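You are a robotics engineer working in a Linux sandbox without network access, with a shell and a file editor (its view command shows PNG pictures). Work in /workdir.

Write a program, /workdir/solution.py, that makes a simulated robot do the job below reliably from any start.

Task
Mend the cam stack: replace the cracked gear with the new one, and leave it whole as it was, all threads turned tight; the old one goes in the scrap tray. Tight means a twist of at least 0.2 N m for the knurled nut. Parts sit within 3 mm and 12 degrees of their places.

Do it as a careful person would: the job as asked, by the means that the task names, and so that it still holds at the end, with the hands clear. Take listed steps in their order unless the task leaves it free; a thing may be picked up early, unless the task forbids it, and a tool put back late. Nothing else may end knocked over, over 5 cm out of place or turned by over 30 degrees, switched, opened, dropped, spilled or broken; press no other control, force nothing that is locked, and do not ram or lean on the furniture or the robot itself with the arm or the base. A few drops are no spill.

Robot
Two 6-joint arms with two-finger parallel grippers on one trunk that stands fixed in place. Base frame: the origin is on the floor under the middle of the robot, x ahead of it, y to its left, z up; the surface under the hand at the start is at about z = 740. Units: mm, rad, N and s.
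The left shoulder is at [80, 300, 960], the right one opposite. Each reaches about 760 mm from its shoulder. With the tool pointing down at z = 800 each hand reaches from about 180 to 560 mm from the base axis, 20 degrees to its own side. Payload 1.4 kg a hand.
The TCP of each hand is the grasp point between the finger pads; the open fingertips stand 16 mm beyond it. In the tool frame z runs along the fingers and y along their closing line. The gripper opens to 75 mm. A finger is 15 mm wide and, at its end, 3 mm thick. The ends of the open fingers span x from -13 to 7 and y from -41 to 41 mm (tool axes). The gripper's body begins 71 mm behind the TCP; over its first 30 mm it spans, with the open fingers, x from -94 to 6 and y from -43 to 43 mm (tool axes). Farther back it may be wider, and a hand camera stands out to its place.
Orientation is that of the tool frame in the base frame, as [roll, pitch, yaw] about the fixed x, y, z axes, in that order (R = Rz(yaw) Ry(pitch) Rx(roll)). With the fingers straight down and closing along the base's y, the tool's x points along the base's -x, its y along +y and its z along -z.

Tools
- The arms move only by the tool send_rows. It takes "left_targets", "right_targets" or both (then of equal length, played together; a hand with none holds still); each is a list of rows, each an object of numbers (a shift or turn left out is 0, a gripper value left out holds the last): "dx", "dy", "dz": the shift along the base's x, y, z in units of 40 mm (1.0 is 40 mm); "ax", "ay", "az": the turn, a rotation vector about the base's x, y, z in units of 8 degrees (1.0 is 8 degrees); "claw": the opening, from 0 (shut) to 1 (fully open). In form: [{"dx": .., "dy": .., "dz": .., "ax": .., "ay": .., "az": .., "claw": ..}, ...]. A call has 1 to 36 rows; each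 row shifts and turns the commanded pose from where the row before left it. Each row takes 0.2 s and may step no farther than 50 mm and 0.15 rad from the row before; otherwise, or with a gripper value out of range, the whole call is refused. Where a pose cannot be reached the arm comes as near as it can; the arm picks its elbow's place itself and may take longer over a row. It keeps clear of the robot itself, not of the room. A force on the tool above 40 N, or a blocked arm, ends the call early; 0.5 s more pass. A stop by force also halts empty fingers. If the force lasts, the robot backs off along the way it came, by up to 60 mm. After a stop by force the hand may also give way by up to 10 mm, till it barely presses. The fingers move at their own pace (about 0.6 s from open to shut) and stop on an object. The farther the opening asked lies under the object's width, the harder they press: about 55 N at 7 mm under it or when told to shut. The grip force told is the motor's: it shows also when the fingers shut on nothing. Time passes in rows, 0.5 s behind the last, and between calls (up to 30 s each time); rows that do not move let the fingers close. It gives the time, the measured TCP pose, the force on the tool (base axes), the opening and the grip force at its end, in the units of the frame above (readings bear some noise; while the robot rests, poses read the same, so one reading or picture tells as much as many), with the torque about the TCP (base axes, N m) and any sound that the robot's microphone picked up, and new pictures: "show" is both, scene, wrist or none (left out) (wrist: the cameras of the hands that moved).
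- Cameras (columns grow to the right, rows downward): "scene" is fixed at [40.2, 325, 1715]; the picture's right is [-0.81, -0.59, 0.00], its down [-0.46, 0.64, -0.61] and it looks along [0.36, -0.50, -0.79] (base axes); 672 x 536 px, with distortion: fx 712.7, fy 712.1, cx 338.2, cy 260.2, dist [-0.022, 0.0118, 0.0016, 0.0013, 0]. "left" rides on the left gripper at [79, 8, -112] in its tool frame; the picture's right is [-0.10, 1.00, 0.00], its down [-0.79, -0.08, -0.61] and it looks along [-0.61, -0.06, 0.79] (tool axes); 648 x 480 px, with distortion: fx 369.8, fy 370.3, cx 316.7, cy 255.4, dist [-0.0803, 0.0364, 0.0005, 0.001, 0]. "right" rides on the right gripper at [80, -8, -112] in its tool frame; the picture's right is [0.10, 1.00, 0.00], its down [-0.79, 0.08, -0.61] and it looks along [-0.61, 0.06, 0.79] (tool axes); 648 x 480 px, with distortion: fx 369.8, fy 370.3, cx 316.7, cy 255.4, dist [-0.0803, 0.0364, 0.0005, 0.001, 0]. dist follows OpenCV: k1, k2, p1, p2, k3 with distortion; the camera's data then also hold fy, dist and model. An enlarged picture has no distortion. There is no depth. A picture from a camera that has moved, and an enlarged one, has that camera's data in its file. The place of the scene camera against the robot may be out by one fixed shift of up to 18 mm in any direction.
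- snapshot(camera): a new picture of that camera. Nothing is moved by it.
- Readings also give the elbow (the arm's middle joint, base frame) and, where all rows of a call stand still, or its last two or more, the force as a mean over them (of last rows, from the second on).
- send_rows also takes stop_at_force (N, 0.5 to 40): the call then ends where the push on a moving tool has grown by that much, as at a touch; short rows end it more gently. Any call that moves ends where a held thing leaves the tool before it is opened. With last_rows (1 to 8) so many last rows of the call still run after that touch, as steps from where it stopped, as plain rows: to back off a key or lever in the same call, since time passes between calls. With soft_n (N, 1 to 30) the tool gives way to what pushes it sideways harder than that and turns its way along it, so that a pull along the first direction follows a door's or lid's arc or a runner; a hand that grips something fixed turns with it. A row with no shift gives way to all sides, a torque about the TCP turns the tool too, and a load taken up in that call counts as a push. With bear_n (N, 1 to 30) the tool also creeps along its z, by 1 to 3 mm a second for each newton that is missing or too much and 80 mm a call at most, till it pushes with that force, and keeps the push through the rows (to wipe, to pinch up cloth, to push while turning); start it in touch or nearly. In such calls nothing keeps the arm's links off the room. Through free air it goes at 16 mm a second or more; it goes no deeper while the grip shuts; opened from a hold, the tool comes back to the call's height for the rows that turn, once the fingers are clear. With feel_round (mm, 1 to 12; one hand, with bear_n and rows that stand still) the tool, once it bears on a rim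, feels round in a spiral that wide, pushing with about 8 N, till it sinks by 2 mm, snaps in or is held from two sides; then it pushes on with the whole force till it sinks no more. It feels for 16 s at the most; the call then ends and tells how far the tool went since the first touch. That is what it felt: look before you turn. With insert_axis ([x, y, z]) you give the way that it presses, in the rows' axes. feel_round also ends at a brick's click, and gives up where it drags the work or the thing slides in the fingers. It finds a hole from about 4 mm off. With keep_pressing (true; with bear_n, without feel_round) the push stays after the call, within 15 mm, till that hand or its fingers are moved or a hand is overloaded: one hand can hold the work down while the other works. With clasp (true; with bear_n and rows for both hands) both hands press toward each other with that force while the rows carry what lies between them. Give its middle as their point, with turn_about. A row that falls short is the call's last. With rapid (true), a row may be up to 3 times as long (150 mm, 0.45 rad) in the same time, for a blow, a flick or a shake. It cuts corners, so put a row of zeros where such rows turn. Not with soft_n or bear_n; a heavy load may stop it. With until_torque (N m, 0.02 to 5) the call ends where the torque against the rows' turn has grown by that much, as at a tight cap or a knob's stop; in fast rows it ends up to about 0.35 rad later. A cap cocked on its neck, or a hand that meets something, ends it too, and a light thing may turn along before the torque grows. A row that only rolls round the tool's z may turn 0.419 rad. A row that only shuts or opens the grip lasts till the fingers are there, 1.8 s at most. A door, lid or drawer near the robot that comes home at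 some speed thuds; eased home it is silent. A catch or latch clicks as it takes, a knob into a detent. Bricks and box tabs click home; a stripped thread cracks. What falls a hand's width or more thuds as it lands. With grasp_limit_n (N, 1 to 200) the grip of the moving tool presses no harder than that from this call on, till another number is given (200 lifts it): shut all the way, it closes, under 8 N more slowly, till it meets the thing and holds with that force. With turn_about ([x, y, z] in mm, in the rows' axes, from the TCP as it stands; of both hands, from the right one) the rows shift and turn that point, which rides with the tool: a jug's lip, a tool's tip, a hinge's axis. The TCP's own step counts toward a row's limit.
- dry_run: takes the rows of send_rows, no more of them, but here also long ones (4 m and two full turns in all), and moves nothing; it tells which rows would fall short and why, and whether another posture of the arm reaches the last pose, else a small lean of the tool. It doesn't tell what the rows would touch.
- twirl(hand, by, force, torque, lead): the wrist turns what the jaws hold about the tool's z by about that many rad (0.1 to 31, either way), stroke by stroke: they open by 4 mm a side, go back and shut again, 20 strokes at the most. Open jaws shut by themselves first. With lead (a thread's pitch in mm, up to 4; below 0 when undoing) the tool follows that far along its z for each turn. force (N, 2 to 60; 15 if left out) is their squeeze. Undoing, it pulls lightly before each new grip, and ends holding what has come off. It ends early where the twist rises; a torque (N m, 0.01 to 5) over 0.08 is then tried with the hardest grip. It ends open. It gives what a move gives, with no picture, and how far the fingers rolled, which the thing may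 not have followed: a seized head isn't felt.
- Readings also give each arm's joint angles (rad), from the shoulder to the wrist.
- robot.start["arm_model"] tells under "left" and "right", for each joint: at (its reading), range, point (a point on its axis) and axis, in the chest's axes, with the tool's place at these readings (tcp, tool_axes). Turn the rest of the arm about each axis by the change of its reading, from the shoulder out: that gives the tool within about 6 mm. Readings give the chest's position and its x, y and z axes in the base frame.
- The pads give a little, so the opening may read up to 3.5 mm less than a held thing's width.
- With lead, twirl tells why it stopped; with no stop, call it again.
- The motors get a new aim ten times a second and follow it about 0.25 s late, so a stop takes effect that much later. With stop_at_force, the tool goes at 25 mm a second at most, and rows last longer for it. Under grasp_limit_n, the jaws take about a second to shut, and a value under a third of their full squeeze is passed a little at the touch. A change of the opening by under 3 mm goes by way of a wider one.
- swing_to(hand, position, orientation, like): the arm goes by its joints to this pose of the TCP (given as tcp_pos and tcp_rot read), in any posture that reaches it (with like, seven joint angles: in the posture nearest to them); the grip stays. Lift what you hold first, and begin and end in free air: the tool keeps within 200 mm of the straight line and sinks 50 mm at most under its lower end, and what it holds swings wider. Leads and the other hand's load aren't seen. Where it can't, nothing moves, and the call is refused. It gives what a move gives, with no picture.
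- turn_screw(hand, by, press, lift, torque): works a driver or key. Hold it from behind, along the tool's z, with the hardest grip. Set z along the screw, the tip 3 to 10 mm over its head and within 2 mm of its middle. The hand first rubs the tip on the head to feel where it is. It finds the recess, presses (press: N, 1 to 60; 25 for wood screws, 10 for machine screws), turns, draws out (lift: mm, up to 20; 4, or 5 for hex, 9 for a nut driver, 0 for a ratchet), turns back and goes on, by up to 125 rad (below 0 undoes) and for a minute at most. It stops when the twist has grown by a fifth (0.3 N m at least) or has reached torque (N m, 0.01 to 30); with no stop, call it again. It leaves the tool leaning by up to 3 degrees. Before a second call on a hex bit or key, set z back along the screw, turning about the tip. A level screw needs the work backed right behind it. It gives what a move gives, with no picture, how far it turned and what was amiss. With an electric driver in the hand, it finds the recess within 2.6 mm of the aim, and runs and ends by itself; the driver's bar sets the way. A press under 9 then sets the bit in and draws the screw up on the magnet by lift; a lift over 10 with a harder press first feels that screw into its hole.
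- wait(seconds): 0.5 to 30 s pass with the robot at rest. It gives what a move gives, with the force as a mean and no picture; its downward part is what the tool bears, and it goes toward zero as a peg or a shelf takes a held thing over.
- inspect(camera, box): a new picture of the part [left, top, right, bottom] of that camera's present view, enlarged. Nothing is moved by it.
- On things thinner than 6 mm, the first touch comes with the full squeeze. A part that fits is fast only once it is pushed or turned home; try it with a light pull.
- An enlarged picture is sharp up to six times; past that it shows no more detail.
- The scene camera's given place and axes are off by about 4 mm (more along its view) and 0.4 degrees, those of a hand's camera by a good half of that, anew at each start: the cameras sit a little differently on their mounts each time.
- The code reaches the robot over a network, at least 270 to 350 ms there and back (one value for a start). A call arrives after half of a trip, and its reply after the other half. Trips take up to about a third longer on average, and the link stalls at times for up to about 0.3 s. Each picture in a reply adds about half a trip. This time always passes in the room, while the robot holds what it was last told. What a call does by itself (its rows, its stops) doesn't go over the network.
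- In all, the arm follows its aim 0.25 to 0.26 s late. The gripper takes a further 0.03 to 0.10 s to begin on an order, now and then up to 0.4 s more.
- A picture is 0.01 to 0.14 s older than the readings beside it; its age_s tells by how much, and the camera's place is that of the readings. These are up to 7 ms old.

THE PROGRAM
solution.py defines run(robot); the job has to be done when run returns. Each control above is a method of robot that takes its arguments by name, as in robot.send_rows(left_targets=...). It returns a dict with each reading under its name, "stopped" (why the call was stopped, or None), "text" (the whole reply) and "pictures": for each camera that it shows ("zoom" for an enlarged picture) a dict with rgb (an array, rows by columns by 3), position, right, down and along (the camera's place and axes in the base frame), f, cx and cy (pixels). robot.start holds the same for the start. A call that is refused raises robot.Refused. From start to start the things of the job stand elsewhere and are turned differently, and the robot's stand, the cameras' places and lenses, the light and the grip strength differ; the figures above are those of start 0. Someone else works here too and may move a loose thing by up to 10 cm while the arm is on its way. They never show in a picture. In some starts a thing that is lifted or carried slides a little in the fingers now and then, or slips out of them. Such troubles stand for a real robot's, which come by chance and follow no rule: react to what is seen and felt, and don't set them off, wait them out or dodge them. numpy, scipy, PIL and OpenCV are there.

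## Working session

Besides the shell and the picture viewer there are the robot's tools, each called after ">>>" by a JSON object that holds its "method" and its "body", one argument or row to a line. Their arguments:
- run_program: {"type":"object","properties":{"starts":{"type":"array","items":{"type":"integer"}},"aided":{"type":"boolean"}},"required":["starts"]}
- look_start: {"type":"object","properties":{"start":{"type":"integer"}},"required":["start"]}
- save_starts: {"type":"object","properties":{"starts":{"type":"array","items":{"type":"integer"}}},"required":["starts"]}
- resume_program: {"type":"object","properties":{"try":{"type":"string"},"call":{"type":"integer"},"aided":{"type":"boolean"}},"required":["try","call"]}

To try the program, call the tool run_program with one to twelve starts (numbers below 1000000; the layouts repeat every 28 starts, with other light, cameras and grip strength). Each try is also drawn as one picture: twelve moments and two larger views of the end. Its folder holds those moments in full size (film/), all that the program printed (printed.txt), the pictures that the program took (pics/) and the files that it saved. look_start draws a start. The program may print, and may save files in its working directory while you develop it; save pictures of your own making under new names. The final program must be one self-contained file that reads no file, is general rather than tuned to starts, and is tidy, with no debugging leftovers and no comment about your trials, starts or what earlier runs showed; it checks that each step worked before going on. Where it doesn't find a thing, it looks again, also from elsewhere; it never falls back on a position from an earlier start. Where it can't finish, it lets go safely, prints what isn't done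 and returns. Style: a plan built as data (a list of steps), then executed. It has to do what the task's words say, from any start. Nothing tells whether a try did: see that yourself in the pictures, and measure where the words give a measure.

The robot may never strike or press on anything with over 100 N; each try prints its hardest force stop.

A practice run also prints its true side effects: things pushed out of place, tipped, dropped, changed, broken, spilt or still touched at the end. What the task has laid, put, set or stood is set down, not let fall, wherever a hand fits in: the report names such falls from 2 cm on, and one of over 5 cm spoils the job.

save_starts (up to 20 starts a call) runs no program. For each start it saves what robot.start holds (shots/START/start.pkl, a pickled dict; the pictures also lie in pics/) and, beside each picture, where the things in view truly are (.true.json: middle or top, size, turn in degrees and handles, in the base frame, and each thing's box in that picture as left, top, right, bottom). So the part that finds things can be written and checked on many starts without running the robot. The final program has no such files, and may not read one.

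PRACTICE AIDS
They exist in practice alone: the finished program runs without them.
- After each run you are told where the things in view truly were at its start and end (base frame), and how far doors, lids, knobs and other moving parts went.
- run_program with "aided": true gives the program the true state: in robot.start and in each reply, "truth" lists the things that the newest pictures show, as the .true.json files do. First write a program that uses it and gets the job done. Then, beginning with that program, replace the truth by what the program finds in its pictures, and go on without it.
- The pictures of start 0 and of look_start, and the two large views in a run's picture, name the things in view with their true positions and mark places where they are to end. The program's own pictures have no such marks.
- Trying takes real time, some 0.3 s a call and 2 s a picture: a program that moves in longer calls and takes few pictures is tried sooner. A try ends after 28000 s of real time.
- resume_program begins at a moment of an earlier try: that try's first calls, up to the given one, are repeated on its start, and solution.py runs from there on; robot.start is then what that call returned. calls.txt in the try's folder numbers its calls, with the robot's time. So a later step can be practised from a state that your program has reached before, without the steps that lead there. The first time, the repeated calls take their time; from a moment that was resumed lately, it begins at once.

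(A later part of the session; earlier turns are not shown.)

```bash
cd /workdir && ls && cat mk.sh && wc -l src/*.py dev/harness.py && cat src/a_geo.py src/b_parts.py
```

```text
__pycache__
dev
mk.sh
mont.py
pics
runs
shots
solution.py
src
st.sh
start0
summ.py
t.py
t10.py
t11.py
t12.py
t13.py
t14.py
t15.py
t16.py
t2.py
t3.py
t4.py
t5.py
t6.py
t7.py
t8.py
t9.py
tmp
#!/bin/bash
# mk.sh final | mk.sh STOP [run step]
cd /workdir
if [ "$1" = final ]; then cat src/*.py > solution.py; exit; fi
(cat src/*.py dev/harness.py; echo "STOP=${1:-99}"
if [ -n "$2" ]; then l=$(grep -a "^$3 " runs/$2/state.txt | tail -1); echo "STATE='$(echo $l | cut -d' ' -f3)'"; echo "resume at log index $(echo $l | cut -d' ' -f2)" >&2; else echo "STATE=None"; fi; [ -f dev/extra.py ] && cat dev/extra.py ) > solution.py
python3 -m py_compile solution.py
  124 src/a_geo.py
  108 src/b_parts.py
  271 src/c_vision.py
  154 src/d_arm.py
  560 src/e_job.py
  103 dev/harness.py
 1320 total
from copy import copy
from dataclasses import dataclass

import cv2
import numpy as np
from scipy.spatial.transform import Rotation

inv, norm, rad = np.linalg.inv, np.linalg.norm, np.radians


# ---------------------------------------------------------------- geometry

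def pose(p=(0, 0, 0), R=np.eye(3)):
    T = np.eye(4)
    T[:3, :3], T[:3, 3] = R, p
    return T


def turn(v):
    return cv2.Rodrigues(np.array(v, float))[0]


def turn_of(R):
    return Rotation.from_matrix(R).as_rotvec()


def euler(degrees):
    return Rotation.from_euler("xyz", degrees, degrees=True).as_matrix()


def apply(T, P):
    return np.asarray(P, float) @ T[:3, :3].T + T[:3, 3]


def nudged(T, d):
    """T shifted by d[:3] and turned by d[3:], both in its own axes."""
    return T @ pose(d[:3], turn(d[3:]))


def offset(A, B):
    """The nudge that takes A to B."""
    D = inv(A) @ B
    return np.r_[D[:3, 3], turn_of(D[:3, :3])]


def wrap(degrees):
    return (degrees + 180) % 360 - 180


def flat(x, y, z, yaw=0):
    return pose((x, y, z), euler((0, 0, yaw)))


def yaw_of(T):
    return np.degrees(np.arctan2(T[1, 0], T[0, 0]))


def tilt_of(T):
    return np.degrees(np.arccos(np.clip(T[2, 2], -1, 1)))


def hand_axes(heading, lean):
    """Fingers down, the camera looking along heading, the fingertips leaning that way by lean."""
    return euler((0, -lean, heading)) @ np.diag([-1.0, 1, -1])


def between(A, B, share):
    return pose(A[:3, 3] + share * (B[:3, 3] - A[:3, 3]),
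                turn(share * turn_of(B[:3, :3] @ A[:3, :3].T)) @ A[:3, :3])


def jacobian(f, x, steps):
    y = f(x)
    return np.array([(f(x + d) - y) / s for d, s in zip(np.diag(steps), steps)]).T


class Links:
    """Kinematics of one arm: a swivel, three parallel joints, a side joint and a roll."""
    JOINTS = [0, 1, 3, 4, 5, 6]

    def __init__(self, start, hand):
        model = start["arm_model"][hand]
        q, self.range, point = (np.array(model[k])[self.JOINTS] for k in ("at", "range", "point"))
        self.base = np.round(start["chest position"]) + [*point[0, :2], point[1, 2]]
        plane = (point - [*point[0, :2], point[1, 2]]) @ turn((0, 0, q[0]))
        upper, fore = np.diff(plane[1:4, ::2], axis=0)
        self.shoulder, self.upper, self.fore = plane[1, 0], norm(upper), norm(fore)
        self.bend = np.arctan2(*fore) - q[1] - q[2]
        self.wrist = (plane[4, ::2] - plane[3, ::2]) @ [np.sin(q[1:4].sum()), np.cos(q[1:4].sum())]
        self.tool = np.zeros(3)
        T = self.forward(q)
        self.tool = (np.round(start["chest position"]) + model["tcp"] - T[:3, 3]) @ T[:3, :3]

    def forward(self, q):
        a = np.array([q[1], q[1] + q[2] + self.bend, q[1] + q[2] + q[3]])
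        lengths = np.array([self.upper, self.fore, self.wrist])
        swivel = turn((0, 0, q[0]))
        R = swivel @ turn((0, a[2], 0)) @ turn((q[4] - np.pi / 2, 0, 0)) @ turn((0, 0, q[5]))
        wrist = swivel @ [self.shoulder + lengths @ np.sin(a), 0, lengths @ np.cos(a)]
        return pose(self.base + wrist + R @ self.tool, R)

    def inverse(self, T):
        """The joint angles with the elbow up; a pose too far off gives a straight arm."""
        w = T[:3, 3] - T[:3, :3] @ self.tool - self.base
        swivel = np.arctan2(w[1], w[0])
        R = turn((0, 0, -swivel)) @ T[:3, :3]
        pitch = np.arctan2(R[0, 2], R[2, 2]) % (2 * np.pi)
        u = np.hypot(w[0], w[1]) - self.shoulder - self.wrist * np.sin(pitch)
        v = w[2] - self.wrist * np.cos(pitch)
        elbow = np.arccos(np.clip((u * u + v * v - self.upper ** 2 - self.fore ** 2)
                                  / (2 * self.upper * self.fore), -1, 1))
        lift = np.arctan2(u, v) - np.arctan2(self.fore * np.sin(elbow),
                                             self.upper + self.fore * np.cos(elbow))
        return np.array([swivel, lift, elbow - self.bend, pitch - lift - elbow + self.bend,
                         np.pi / 2 - np.arcsin(R[1, 2]), np.arctan2(R[1, 0], R[1, 1])])

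    def margin(self, q):
        """Degrees left before a joint's end or a straight elbow."""
        return np.degrees(min(*(q - self.range[:, 0]), *(self.range[:, 1] - q), q[2] + self.bend - 0.35))

    def within(self, q):
        low, high = self.range[:, 0] + rad(2.5), self.range[:, 1] - rad(2.5)
        low[2] = 0.39 - self.bend
        return np.clip(q, low, high)


# ---------------------------------------------------------------- the kit
# The stack's frame has the base's axes, its origin on the floor under the shaft, the key toward -x.
# A part's frame lies in the middle of its top face, its keyway toward -x.

TABLE, BASE_TOP, BOSS, POST_TOP = 740.0, 748.0, 774.0, 794.0
KEY_TOP, SHOULDER, THREAD_TOP, STUD_TOP = 848.0, 858.0, 865.0, 873.0
PITCH = 1.2
KIT_BORDER = 240.0
MAT = np.array([124.0, 139.0, 111.0])


def loop(points, z=0.0):
    """A closed line in a level plane, with its inside to the left."""
    return np.c_[points, np.full(len(points), z)]


def circle(radius, z=0.0, count=60):
    angles = np.arange(count) * 2 * np.pi / count
    return loop(np.c_[np.cos(angles) * radius, np.sin(angles) * radius], z)


def oblong(x, y, corner=0.0):
    ring = circle(corner, count=24) @ turn((0, 0, -0.13))
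    return ring + np.sign(circle(1, count=24) @ turn((0, 0, -0.13))) * (x - corner, y - corner, 0)


def lobed(radii, lobes, phase=0.0, profile=()):
    """A rim that goes from each lobe (0, 1) down to the next hollow (1, 0) by the profile's points."""
    angles = np.arange(0, 360, 0.5)
    share = np.interp(abs(wrap((angles - phase) * lobes)) / 180, *zip((0, 1), *profile, (1, 0)))
    return circle(np.interp(share, (0, 1), radii), count=len(angles))


def box(x, y, z):
    return np.array([(a, b, c) for a in x for b in y for c in z], float)


def tube(radius, low, high):
    return np.r_[circle(radius, low, 16), circle(radius, high, 16)]


def sampled(line, step):
    """Points along an open line, and its direction at each."""
    along = np.r_[0, np.cumsum(norm(np.diff(line, axis=0), axis=1))]
    s = np.arange(step / 2, along[-1], step)
    P, before, after = (np.array([np.interp(s + d, along, c) for c in line.T]).T for d in (0, -step / 3, step / 3))
    return P, (after - before) / norm(after - before, axis=1)[:, None]


def closed(line):
    return np.r_[line, line[:1]]


@dataclass(eq=False)
class Shape:
    """A flat thing: the rim of its top, the holes and marks on it, and how deep its wall shows."""
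    name: str
    colour: tuple
    height: float
    wall: float
    rim: np.ndarray
    marks: list
    period: float = 360
    yaw_step: float = 3
    shine: float = 0.65

    @property
    def keyed(self):
        return self.period == 360

    @property
    def radius(self):
        return norm(self.rim, axis=1).max()

    @property
    def body(self):
        return tube(self.radius + 1, -self.height, 0)

    def edges(self, eye):
        """Points on the edges that show from there, and their directions."""
        step = self.radius / 40
        P, D = sampled(closed(self.rim), step)
        foot = P - (0, 0, self.wall)
        sight = (eye - foot)[:, :2] / norm((eye - foot)[:, :2], axis=1)[:, None]
        near = (sight[:, 0] * D[:, 1] - sight[:, 1] * D[:, 0] > 0.3) & ((foot[:, :2] * sight).sum(1) > 0)
        near &= self.wall > 0
        lines = [(P, D), (foot[near], D[near]), *(sampled(closed(mark[::-1]), step) for mark in self.marks)]
        return [np.concatenate(column) for column in zip(*lines)]


BASE = loop([(-37, -62), (53, -62), (53, 62), (-37, 62)])
KEYED_HOLE = loop([(-5.9, -2.7), *np.roll(circle(6.5)[:, :2], 25, 0)[:51], (-5.9, 2.7), (-9.3, 2.7), (-9.3, -2.7)])
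ARROW = loop([(-16.8, -2.9), (-10.4, 0), (-16.8, 2.9)])

CAMS = [Shape(name + " cam", colour, 10, 7, lobed((20.85, 23.85), *lobes), [KEYED_HOLE, ARROW])
        for name, colour, *lobes in (("red", (165, 48, 43), 9, 30, [(0.375, 1), (0.6, 0)]),
                                     ("blue", (48, 82, 142), 3, 30, [(0.2, 0.92), (0.8, 0.08)]),
                                     ("yellow", (200, 162, 42), 4, 45, [(0.33, 0.87), (0.67, 0.5)]),
                                     ("green", (52, 122, 65), 4, 0, [(0.6, 1), (0.845, 0)]),
                                     ("black", (46, 43, 42), 6, 30),
                                     ("orange", (190, 95, 38), 5, 54, [(0.44, 1), (0.555, 0)]))]
OLD_GEAR, NEW_GEAR = (Shape(name, colour, 16, 16, lobed((24, 26), 40), [KEYED_HOLE], yaw_step=1.5)
                      for name, colour in (("cracked gear", (195, 152, 80)), ("new gear", (235, 232, 222))))
PLATE = Shape("pressure plate", (160, 156, 150), 8, 0, circle(16.1), [circle(7.2)], period=3, shine=1.0)
NUT = Shape("knurled nut", (115, 88, 26), 15, 9.7, lobed((12, 13), 20), [circle(4.25)], period=18, shine=1.5)
TRAY = Shape("scrap tray", (165, 48, 43), 22, 0, oblong(54, 44, 8), [], period=180)
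```

```bash
cd /workdir && cat src/c_vision.py
```

```text
# ---------------------------------------------------------------- vision

MOUNT = pose((79.56, -7.77, -111.8), euler((-37.72, 0, 84.4)))
FINGER = np.array([(16, -6, 2.0), (12, -8.8, 2.58), (4, -16.21, 3.96), (-4, -21.5, 5.35), (-12, -26.7, 6.82),
                   (-28, -37, 13.44), (-44, -47, 20.07), (-64, -60, 29)])   # tool z, far edge x, thickness
FINGER_FRONT, UNDERSIDE, OPEN = 7.49, -63.8, 75.0


def greenness(rgb):
    r, g, b = np.moveaxis(np.log(rgb + 4), -1, 0)
    return g - (r + b) / 2


def likeness(rgb, colour, shine=0.65):
    """1 for that colour, even if lighter or darker by shine (a logarithm); toward 0 for others."""
    d = np.log((rgb + 10) / np.add(colour, 10))
    light = d.mean(-1)
    return np.exp(-((d - light[..., None]) ** 2).sum(-1) / 0.06 - (light / shine) ** 4)


def is_mat(rgb):
    return (abs(greenness(rgb) - greenness(MAT)) < 0.065) & (likeness(rgb, MAT, 0.9) > 0.1)


def is_metal(rgb):
    return (abs(greenness(rgb) - 0.03) < 0.065) & (likeness(rgb, PLATE.colour) > 0.1)


def blurred(image, sigma):
    return cv2.GaussianBlur(image.astype(np.float32), (0, 0), sigma)


def colour_balance(rgb):
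    """The gains that give the mat, the largest green thing in view, its own colour."""
    rgb = blurred(rgb, 2)
    green = np.where(rgb.mean(2) > 60, greenness(rgb), 0)
    counts, bins = np.histogram(green, np.arange(0.07, 0.35, 0.01))
    return MAT / rgb[abs(green - bins[np.argmax(counts)] - 0.005) < 0.02].mean(0)


def fingers(gap):
    """For each finger, its cuts from tip to root, each as four corners in the tool's frame."""
    return [[box((x, FINGER_FRONT), side * (gap / 2 + np.array([0, thick])), [z]) for z, x, thick in FINGER]
            for side in (-1, 1)]


class View:
    """A picture of the hand's camera. T is the camera's pose as far as it is known."""

    def __init__(self, picture, balance):
        self.f = np.array([picture["f"], picture["fy"]])
        self.middle = np.array([picture["cx"], picture["cy"]])
        self.dist = picture["dist"]
        axes = np.array([picture[k] for k in ("right", "down", "along")]).T
        self.T = pose(picture["position"], Rotation.from_matrix(axes).as_matrix())
        self.rgb = blurred(picture["rgb"] * balance, 0.7)

    def pixels(self, X, P):
        C = apply(inv(self.T) @ X, P)
        x, y = np.moveaxis(C[..., :2] / np.maximum(C[..., 2:], 5), -1, 0)
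        k1, k2, p1, p2, k3 = self.dist
        r = np.minimum(x * x + y * y, 2)
        g = 1 + r * (k1 + r * (k2 + r * k3))
        return self.middle + self.f * np.stack([x * g + 2 * p1 * x * y + p2 * (r + 2 * x * x),
                                                y * g + 2 * p2 * x * y + p1 * (r + 2 * y * y)], -1)

    def colours(self, uv):
        """NaN outside the picture and where it is hidden."""
        return cv2.remap(self.rgb, uv.astype(np.float32), None, cv2.INTER_LINEAR, borderValue=[np.nan] * 3)

    def eye(self, X):
        return apply(inv(X), self.T[:3, 3])

    def without(self, X, bodies):
        """The same view less what these convex bodies cover. Both share one T."""
        covered = np.zeros(self.rgb.shape[:2], np.uint8)
        for corners in bodies:
            cv2.fillConvexPoly(covered, cv2.convexHull(self.pixels(X, corners).round().astype(np.int32)), 1)
        view = copy(self)
        view.rgb = np.where(cv2.dilate(covered, np.ones((3, 3)))[..., None], np.float32("nan"), self.rgb)
        return view

    def plan(self, X, reach, scale):
        """The plane z = 0 of X seen from above, columns along x and rows along y."""
        steps = np.arange(-round(reach * scale), round(reach * scale) + 1) / scale
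        x, y = np.meshgrid(steps, steps)
        return self.colours(self.pixels(X, np.stack([x, y, 0 * x], -1)))


def any_edge(rgb):
    return norm(rgb[:, 2:] - rgb[:, :-2], axis=2) / (rgb[:, 1:-1].mean(2) + 60)


def finger_edge(rgb):
    grey = rgb.mean(2)
    return (grey[:, 2:] - grey[:, :-2]) / 150 * (np.roll(grey, 6, 1)[:, 1:-1] < 90)


def base_edge(rgb):
    green = greenness(rgb)
    found = np.roll(is_metal(rgb), 7, 1) & np.roll(abs(green - greenness(MAT)) < 0.065, -7, 1)
    return 3 * (green[:, 2:] - green[:, :-2]) * cv2.dilate(found.astype(np.uint8), np.ones((1, 9)))[:, 1:-1]


def seek_edges(view, X, P, D, reach, strength):
    """Across each model edge, the place of the picture's edge: (shown, found, pixels, normals)."""
    uv = view.pixels(X, P)
    t = view.pixels(X, P + 0.1 * D) - uv
    normal = np.c_[-t[:, 1], t[:, 0]] / norm(t, axis=1)[:, None]
    s = np.arange(-reach - 4.5, reach + 4.6, 0.5)
    rgb = view.colours(uv[:, None] + normal[:, None] * s[:, None])
    value, s = np.maximum(np.nan_to_num(strength(rgb)), 0), s[1:-1]
    peak = 8 + np.argmax((value * np.exp(-(s / reach) ** 2 / 2))[:, 8:-8], axis=1)
    window = peak[:, None] + np.arange(-4, 5)
    near = np.take_along_axis(value, window, 1)
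    weight = np.maximum(near - near[:, 4:5] / 2, 1e-9)
    shown = ~np.isnan(rgb[:, len(s) // 2 - 4:len(s) // 2 + 7, 0]).any(1)
    found = (near[:, 4] > 0.03) & (near[:, 4] >= near[:, 3:6].max(1))
    found &= ~np.isnan(np.take_along_axis(rgb[..., 0], window + 1, 1)).any(1)
    return shown, found, uv + normal * ((weight * s[window]).sum(1) / weight.sum(1))[:, None], normal


@dataclass
class Fit:
    """A pose that was measured, the covariance of a nudge to it, and how well the edges bear it out."""
    X: np.ndarray
    cov: np.ndarray
    count: int
    share: float


def fit_edges(view, X0, edges, strength, reaches, spread):
    """Move a model's edges onto the picture's. They may all be off to one side by a hair."""
    eye = view.eye(X0)
    scale = view.f[0] / norm(edges(eye)[0] - eye, axis=1).mean()
    spread = np.r_[spread, 0.1]
    x = np.zeros(7)
    for reach in reaches:
        P, D = edges(view.eye(nudged(X0, x[:6])))
        reach = max(2.0, reach * scale)
        shown, found, uv, normal = seek_edges(view, nudged(X0, x[:6]), P, D, reach, strength)

        def misses(x):
            return ((view.pixels(nudged(X0, x[:6]), P[found]) - uv[found]) * normal[found]).sum(1) + x[6] * scale

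        J = jacobian(misses, x, spread / 1000)
        for _ in range(5):
            miss = misses(x)
            weight = 1 / (1 + (4 * miss / reach) ** 2) / max(1, 0.35 * scale) ** 2
            H = J.T * weight @ J + np.diag(spread ** -2)
            x = x - np.linalg.solve(H, J.T * weight @ miss + x / spread ** 2)
    good = abs(misses(x)) < max(1, 0.3 * scale)
    return Fit(nudged(X0, x[:6]), inv(H)[:6, :6], good.sum(), (good & shown[found]).sum() / max(shown.sum(), 1))


def fit_mount(view):
    """The camera's pose on the gripper, from the outlines of the wide open fingers."""
    z, far, thick = FINGER[1:-1].T
    lines = []
    for side in (-1, 1):
        lines.append(np.c_[0 * z + FINGER_FRONT, side * (OPEN / 2 + thick), z][::-side])
        lines.append(np.c_[far, 0 * z + side * OPEN / 2, z][:5][::side])
    P, D = (np.concatenate(column) for column in zip(*(sampled(apply(inv(MOUNT), line), 1.5) for line in lines)))
    fit = fit_edges(view, view.T, lambda eye: (P, D), finger_edge, (5, 3, 2, 1, 1), [2.5] * 3 + [0.004] * 3)
    return MOUNT @ inv(fit.X) @ view.T


def base_edges(eye):
    """The outline of the base plate, whose edges are rounded by 2 mm."""
    P, D = sampled(closed(BASE), 2.0)
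    straight = norm(P[:, None] - BASE, axis=2).min(1) > 4.5
    P, D = P[straight], D[straight]
    out = np.cross(D, (0, 0, 1))
    axis = P - 2 * out - (0, 0, 2)
    side = np.cross(D, eye - axis)
    side /= norm(side, axis=1)[:, None]
    return axis + 2 * np.where(side[:, 2:] > 0, side, out), D


def fit_base(view, X, reaches=(4, 2.5, 1.5, 1.5)):
    return fit_edges(view, X, base_edges, base_edge, reaches, [15] * 3 + [0.08] * 3)


def drawn(lines, half, scale):
    """An image of filled lines, each given with its grey, around the origin."""
    image = np.zeros((2 * half + 1, 2 * half + 1), np.uint8)
    for line, grey in lines:
        cv2.fillPoly(image, [np.int32((line[:, :2] * scale + half) * 16)], grey, cv2.LINE_AA, 4)
    return image.astype(np.float32)


def shows(rgb):
    return ~np.isnan(rgb[..., 0])


def summed(image, kernel):
    return cv2.filter2D(image.astype(np.float32), -1, kernel.astype(np.float32), borderType=cv2.BORDER_CONSTANT)


def mean_over(values, shown, kernel, least=0.4):
    """At each place, the mean of the values that show under the kernel."""
    return summed(np.where(shown, values, 0), kernel) / np.maximum(summed(shown, kernel), least * kernel.sum())


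def peak_of(score, scale):
    row, column = np.unravel_index(np.argmax(score), score.shape)
    return score[row, column], *(np.array([column, row]) - len(score) // 2) / scale


def spot_base(view, X, reach):
    """The grey plate on the mat with the many-coloured stack over it, anywhere within reach of X."""
    low, high = (view.plan(X @ flat(0, 0, z), reach + 70, 0.5) for z in (0, 70))
    inside, around = (drawn([(BASE + by * np.sign(BASE), grey) for by, grey in zip(band, (1, 0))], 45, 0.5)
                      for band in ((-2, -22), (16, 4)))
    score = mean_over(is_metal(low), shows(low), inside, 0.6) * mean_over(is_mat(low), shows(low), around, 0.6) ** 2
    score *= blurred(np.where(shows(high), ~is_mat(high) & ~is_metal(high), 0.5), 4)
    score, x, y = peak_of(score, 0.5)
    return X @ flat(x, y, 0), score


def is_free(view, X, radius):
    """Whether nothing but mat shows within radius of X."""
    rgb = view.plan(X, radius, 1)
    disc = (drawn([(circle(radius), 1)], radius, 1) > 0) & shows(rgb)
    return disc.sum() > radius ** 2 and is_mat(rgb)[disc].mean() > 0.97


def grain(image, floor):
    """The direction of edges as two channels of the doubled angle, with strengths up to 1."""
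    gx, gy = (np.atleast_3d(cv2.Sobel(image, -1, *d, scale=1 / 8)) for d in ((1, 0), (0, 1)))
    total = (gx * gx + gy * gy).sum(2) + floor ** 2
    return (gx * gx - gy * gy).sum(2) / total, 2 * (gx * gy).sum(2) / total


def spot_part(view, shape, X, reach, turned):
    """The best match of a thing's top in the plane of X, within reach and turned by so many degrees at most."""
    scale = np.clip(0.8 * view.f[0] / norm(view.eye(X)), 1, 3) if reach < 40 else 1.0
    half = round((shape.radius + 3) * scale)
    rgb = view.plan(X, reach + shape.radius + 3, scale)
    face = drawn([(0.9 * shape.rim, 1), *((1.2 * mark, 0) for mark in shape.marks)], half, scale)
    colour = np.sqrt(mean_over(likeness(rgb, shape.colour, shape.shine), shows(rgb), face).clip(0))
    field = np.array(grain(blurred(np.log(rgb + 30), 0.8), 0.012))
    shown, field = ~np.isnan(field[0]), np.nan_to_num(field)
    turned = min(turned, shape.period / 2)
    step = shape.yaw_step if reach < 40 else 12
    best = (0, 0, 0, 0)
    for yaw in np.arange(-(turned // step), turned // step + 1) * step:
        lines = [(apply(flat(0, 0, 0, yaw), line), grey) for line, grey in zip([shape.rim, *shape.marks], (255, 0, 0))]
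        model = grain(blurred(drawn(lines, half, scale), 0.8), 40)
        weight = np.hypot(*model)
        match = sum(map(summed, field, model)) / np.maximum(summed(shown, weight), weight.sum() / 2)
        best = max(best, (*peak_of((match * colour)[half:-half, half:-half], scale), yaw))
    return X @ flat(best[1], best[2], 0, best[3]), best[0]


def fit_part(view, shape, X):
    """A thing's pose by its edges. How far off it is, its size tells only roughly."""
    fit = fit_edges(view, X, shape.edges, any_edge, (1.2, 0.8, 0.5), [8, 8, 8, 0.15, 0.15, 0.2])
    doubt = 0.12 * view.eye(fit.X) / shape.radius
    fit.cov[:3, :3] += np.outer(doubt, doubt)
    return fit


def blend(X, spread, fit):
    """X, known to within spread, corrected by a fit. A fit far off means that the thing has shifted."""
    d, P = offset(X, fit.X), np.diag(np.square(spread))
    if d @ np.linalg.solve(P + 2 * fit.cov, d) > 18:
        P = P + np.diag([5, 5, 5, 0.15, 0.15, 0]) ** 2
    return nudged(X, P @ np.linalg.solve(P + 2 * fit.cov, d))
```

```bash
cd /workdir && cat src/d_arm.py dev/harness.py
```

```text
# ---------------------------------------------------------------- the arm

HAND = "right"
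TIP = np.array([0, 0, 16.0])


class Trouble(Exception):
    """Something went wrong that a new attempt may mend."""


def hand_at(p, heading, lean):
    """The tool's pose with the middle of the fingertips at p."""
    R = hand_axes(heading, lean)
    return pose(p - R @ TIP, R)


def raised(T, by):
    return flat(0, 0, by) @ T


def tip_height(T):
    return apply(T, TIP)[2]


def heading_of(T):
    return wrap(yaw_of(T) + 180)


class Arm:
    """One arm, moved in the stack's frame. From its pictures it learns how its readings err.

    The errors x are those of a Kalman filter. For each joint: an offset, a slope and a bow over its
    angle, its play, and a rest that fades as it moves. Then the shift to the stack's frame, and a
    nudge to the camera's mount."""
    MIDDLE = rad([25, 40, 70, 70, 90, 30])
    SPREAD = np.r_[0.03, 0.03, 0.04, 0.04, 0.02, 0.02, [0.02] * 5, 0.01, [0.015] * 5, 0.01,
                   0.002, 0.001, 0.001, 0.001, 0.002, 0.002, [0.002] * 6, 200, 200, 2, [0.4] * 3, [0.003] * 3]
    REST = slice(24, 30)
    STICKING = np.array([1.3, 1.1, 2.3])

    def __init__(self, robot):
        self.robot, self.links = robot, Links(robot.start, HAND)
        self.x, self.P = np.zeros(len(self.SPREAD)), np.diag(self.SPREAD ** 2)
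        self.x[18], self.x[30:32] = -0.004, (-450, 100)
        self.q, self.side = self.MIDDLE, np.zeros(6)
        self.note(robot.start)
        self.aim = self.read
        picture = robot.start["pictures"][HAND]
        self.balance = colour_balance(picture["rgb"])
        view = View(picture, self.balance)
        self.told_mount, self.mount = inv(self.read) @ view.T, fit_mount(view)

    def note(self, reply):
        self.gap, self.twist = reply[HAND + "_finger_gap"], reply[HAND + "_torque"][2]
        self.read = pose(reply[HAND + "_tcp_pos"], euler(np.degrees(reply[HAND + "_tcp_rot"])))
        self.passed(self.links.inverse(self.read))

    def passed(self, q):
        fade = np.exp(-norm(q - self.q) / 0.5)
        self.side, self.q = np.clip(self.side + (q - self.q) / 0.004, -1, 1), q
        self.x[self.REST] *= fade
        self.P[self.REST] *= fade
        self.P[:, self.REST] *= fade
        self.P[self.REST, self.REST] += np.diag(self.SPREAD[self.REST] ** 2) * (1 - fade ** 2)

    def errors(self, q, x):
        d = q - self.MIDDLE
        terms = [np.ones(6), np.r_[d[:5], np.sin(d[5])], np.r_[d[:5] ** 2, 1 - np.cos(d[5])], self.side, np.ones(6)]
        return (terms * x[:30].reshape(5, 6)).sum(0)

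    def true(self, q, x):
        return pose(x[30:33]) @ self.links.forward(q + self.errors(q, x))

    def tool(self):
        return self.true(self.q, self.x)

    def camera(self, x):
        return nudged(self.true(self.q, x) @ self.mount, x[33:])

    def joints(self, T):
        """What the joints read when the tool truly is at T."""
        q = self.links.inverse(pose(-self.x[30:33]) @ T)
        return q - self.errors(q - self.errors(q, self.x), self.x)

    def reading(self, T):
        return self.links.forward(self.joints(T))

    def reaches(self, T):
        return self.links.margin(self.joints(T)) > 4

    def view(self, picture=None):
        view = View(picture or self.robot.snapshot(camera=HAND)["pictures"][HAND], self.balance)
        self.read = view.T @ inv(self.told_mount)
        self.passed(self.links.inverse(self.read))
        view.T = self.camera(self.x)
        pieces = [np.r_[a, b] for cuts in fingers(self.gap) for a, b in zip(cuts, cuts[1:])]
        return view.without(self.tool(), [*pieces, box((-100, 12), (-70, 70), (UNDERSIDE + 1, -90))])

    def learn(self, view, fit, X, spread, trusted=False):
        """Take in that a thing which stands at X, to within spread, was seen as in this fit."""
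        seen = inv(view.T) @ fit.X

        def miss(x):
            return offset(X, self.camera(x) @ seen)

        y, J = miss(self.x), jacobian(miss, self.x, self.SPREAD / 1000)
        S = J @ self.P @ J.T + 2 * fit.cov + np.diag(np.square(spread))
        surprise = y @ np.linalg.solve(S, y)
        if surprise < 18 or trusted:
            gain = self.P @ J.T @ inv(S * max(1, surprise / 16))
            self.x, self.P = self.x - gain @ y, self.P - gain @ J @ self.P
            view.T[:] = self.camera(self.x)
            fit.X = view.T @ seen

    def send(self, way, gap=None, **options):
        """Lead the aim through these poses as read, within the joints' ranges. Returns why it stopped, if it did."""
        rows, passes = [] if gap is None else [{"claw": min(gap / OPEN, 1.0)}], []
        for T in way:
            q = self.links.within(self.links.inverse(T))
            T = self.links.forward(q)
            shift, swing = T[:3, 3] - self.aim[:3, 3], turn_of(T[:3, :3] @ self.aim[:3, :3].T)
            count = int(max(norm(shift) / 48, norm(swing) / (0.42 if options.get("rapid") else 0.145))) + 1
            row = dict(zip(("dx", "dy", "dz", "ax", "ay", "az"), (np.r_[shift / 40, swing / rad(8)] / count).tolist()))
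            rows += [row] * count
            passes.append(q)
            self.aim = T
        rows.append({})
        for first in range(0, len(rows), 36):
            reply = self.robot.send_rows(**{HAND + "_targets": rows[first:first + 36]}, **options)
            if reply["stopped"]:
                self.note(reply)
                self.aim = self.read
                return reply["stopped"]
        for q in passes[:-2]:
            self.passed(q)
        self.note(reply)

    def lead(self, way_to_go):
        """The joints stick, so the aim has to lie this far beyond where the tool is to end."""
        lead, sign = self.aim[:3, 3] - self.read[:3, 3], np.sign(way_to_go)
        onward = sign * np.maximum(lead * sign, self.STICKING)
        return np.clip(np.where(abs(way_to_go) > 0.5, onward, lead), -3.5 * self.STICKING, 3.5 * self.STICKING)

    def glide(self, goal, step=10.0):
        """Straight to the goal, by step mm a row."""
        end = self.reading(goal)
        end = pose(self.lead(end[:3, 3] - self.read[:3, 3])) @ end
        count = int(norm(end[:3, 3] - self.aim[:3, 3]) / step) + 1
        return self.send([between(self.aim, end, (k + 1) / count) for k in range(count)])

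    def miss(self, goal):
        return goal[:3, 3] - self.tool()[:3, 3]


# ================================================================ dev harness
import pickle, time, io, base64, sys, types, traceback, contextlib, zlib
np.set_printoptions(precision=2, suppress=True, linewidth=220)
LOG = []
DEV = dict(truth=None, c=None, pic=0, t0=time.time(), time=0)
SHAPES = {s.name: s for s in (*CAMS, OLD_GEAR, NEW_GEAR, PLATE, NUT, TRAY)}
def _e(X): return '%s %s' % (X[:3, 3].round(1), Rotation.from_matrix(X[:3, :3]).as_euler('xyz', degrees=True).round(1))
def _h(T): return 'tip %s h %.1f lean %.1f' % (apply(T, TIP).round(1), heading_of(T), np.degrees(np.arccos(-T[2, 2])))
class Rec:
    def __init__(s, robot):
        s.r = robot; s.start = robot.start; s.Refused = robot.Refused; s._log('start', {}, robot.start)
    def _log(s, name, kw, r):
        d = {k: v for k, v in r.items() if k != 'pictures' and not k.startswith('left_')}
        d['pictures'] = {c: {k: v for k, v in p.items() if k != 'rgb'} for c, p in r.get('pictures', {}).items()}
        for c, p in r.get('pictures', {}).items():
            if c == HAND or c == 'zoom': cv2.imwrite('i%04d.png' % len(LOG), p['rgb'][:, :, ::-1]); DEV['pic'] = len(LOG)
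        if r.get('truth'): DEV['truth'] = r['truth']
        DEV['time'] = r.get('time', DEV['time'])
        if DEV['c'] is None and r.get('truth'):
            DEV['c'] = np.array([t for t in r['truth'] if t['name'] == 'cracked gear'][0]['centre']) * [1, 1, 0]
        LOG.append(dict(name=name, kw=kw, r=d, wall=time.time()))
        if 'out of reach' in r.get('text', ''): print('!!!!! OUT OF REACH', r['text'][:300])
    def __getattr__(s, name):
        def f(**kw):
            r = getattr(s.r, name)(**kw); s._log(name, kw, r); return r
        return f
def _wrap(owner, name, after):
    f = getattr(owner, name) if isinstance(owner, type) else owner[name]
    def g(*a, **k):
        r = f(*a, **k); after(r, *a, **k); return r
    setattr(owner, name, g) if isinstance(owner, type) else owner.__setitem__(name, g)
def _send(r, arm, way, gap=None, **o):
    x = LOG[-1]['r']
    print('  %d t%.0f send n%d %s %s -> %s lead %s gap %.1f F %s Mz %.2f %s' % (len(LOG) - 1, DEV['time'], len(LOG[-1]['kw'].get(HAND + '_targets', [])), '' if gap is None else 'claw %.0f' % gap, o or '', _h(arm.tool()),
          (arm.aim[:3, 3] - arm.read[:3, 3]).round(1), arm.gap, np.round(x[HAND + '_ft_force']), arm.twist, r or ''))
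_wrap(Arm, 'send', _send)
def _view(r, arm, picture=None):
    LOG[-1]['cam'] = r.T; LOG[-1]['tool'] = arm.tool(); LOG[-1]['gap'] = arm.gap; LOG[-1]['balance'] = arm.balance; print('  %d look' % (len(LOG) - 1))
_wrap(Arm, 'view', _view)
_learn = Arm.learn
def learn(arm, view, fit, X, spread, trusted=False):
    a = arm.tool(); y = offset(X, fit.X); _learn(arm, view, fit, X, spread, trusted); b = arm.tool()
    print('       learn%s y %s %s n %d share %.2f tip moved %s %s' % (' base' if trusted else '', y[:3].round(1), np.degrees(y[3:5]).round(1), fit.count, fit.share, (apply(b, TIP) - apply(a, TIP)).round(1), 'REJECTED' if np.allclose(a, b, atol=1e-9) else ''))
Arm.learn = learn
def _spot(r, view, shape, X, reach, turned): DEV['spot'] = r[1]; reach >= 40 and print('     wide', shape.name, _e(r[0]), '%.2f' % r[1])
_wrap(globals(), 'spot_part', _spot)
def _fit(r, *a): DEV['fit'] = r
_wrap(globals(), 'fit_part', _fit)
def _base(r, *a): (r.count > 10 and (r.count <= 25 or r.share <= .45)) and print('       weak base', r.count, '%.2f' % r.share)
_wrap(globals(), 'fit_base', _base)
_wrap(globals(), 'spot_base', lambda r, *a: print('     spot base', r[0][:2, 3], '%.2f' % r[1]))
_wrap(globals(), 'is_free', lambda r, v, X, R: print('     free', X[:2, 3], r))
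def _truth(shape, X):
    if not DEV['truth'] or DEV['c'] is None: return ''
    name = 'pattern cam' if shape in CAMS else 'scrap' if shape is TRAY else shape.name
    ts = [t for t in DEV['truth'] if t['name'] == name]
    if not ts: return ''
    if shape is TRAY: return 'TRUE off %s yaw %.0f' % ((X[:2, 3] - ts[0]['top'][:2] + DEV['c'][:2]).round(1), wrap(2 * (yaw_of(X) - ts[0]['yaw'])) / 2)
    m = apply(X, (0, 0, -shape.height / 2)) + DEV['c']; t = min(ts, key=lambda t: norm(m - t['centre']))
    return 'TRUE off %s yaw %.0f tilt %s' % ((m - t['centre']).round(1), wrap(yaw_of(X) - t['yaw'] - 90), t['tilt'])
def _measure(r, job, view, shape, X, spread, *a):
    f = DEV.pop('fit', None); LOG[-1].setdefault('measures', []).append((shape.name, X, spread, a, r))
    kind = {HELD: 'held', RESTING: 'rest', THREADED: 'thr', CLIMBING: 'climb'}.get(tuple(spread), 'other')
    print('     %s %s spot %.2f %s %s' % (shape.name, kind, DEV['spot'], '' if f is None else 'n %d share %.2f' % (f.count, f.share), 'NONE at ' + _e(X) if r is None else _e(r) + ' d ' + str((r[:3, 3] - X[:3, 3]).round(1)) + ' ' + _truth(shape, r)))
_wrap(Job, 'measure', _measure)
class _P(pickle.Pickler):
    def persistent_id(s, o):
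        if isinstance(o, Shape): return o.name
        if isinstance(o, Rec): return 'robot'
        if isinstance(o, type) and o.__name__ in ('Job', 'Arm', 'Part', 'Links'): return o.__name__
    def reducer_override(s, o):
        if isinstance(o, (Job, Arm, Part, Links)): return object.__new__, (type(o),), o.__dict__
        return NotImplemented
def _dump(job, k):
    b = io.BytesIO(); _P(b, 2).dump((job, k, DEV['c']))
    print(k, len(LOG) - 1, base64.b64encode(zlib.compress(b.getvalue())).decode(), file=open('state.txt', 'a'))
def _load(robot):
    class U(pickle.Unpickler):
        def persistent_load(s, n): return robot if n == 'robot' else SHAPES.get(n) or globals()[n]
    return U(io.BytesIO(zlib.decompress(base64.b64decode(STATE)))).load()
_attempt, _run, _plan, _Job = attempt, run, plan, Job
def attempt(job, name, step, *a):
    names = [s[0] for s in _plan(job)]; k = names.index(name) if name in names else -1
    print('=== %d %s  call %d t %.0f wall %.0f' % (k, name, len(LOG) - 1, DEV['time'], time.time() - DEV['t0'])); _dump(job, k); pickle.dump(LOG, open('log.pkl', 'wb'))
    if k == STOP: raise SystemExit
    return _attempt(job, name, step, *a)
def run(robot):
    global Job, plan
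    with open('out.txt', 'w', buffering=1) as fh, contextlib.redirect_stdout(fh):
        try:
            robot = Rec(robot)
            if STATE:
                job, k, DEV['c'] = _load(robot)
                for step in _plan(job)[k:]:
                    if not attempt(job, *step): print('FAILED'); break
            else: _run(robot)
        except SystemExit: pass
        except Exception: traceback.print_exc(file=fh)
        print('END t %.0f wall %.0f' % (DEV['time'], time.time() - DEV['t0'])); pickle.dump(LOG, open('log.pkl', 'wb'))
    for l in open('out.txt'):
        if not l.startswith((' ', '===')): print(l.rstrip())
```

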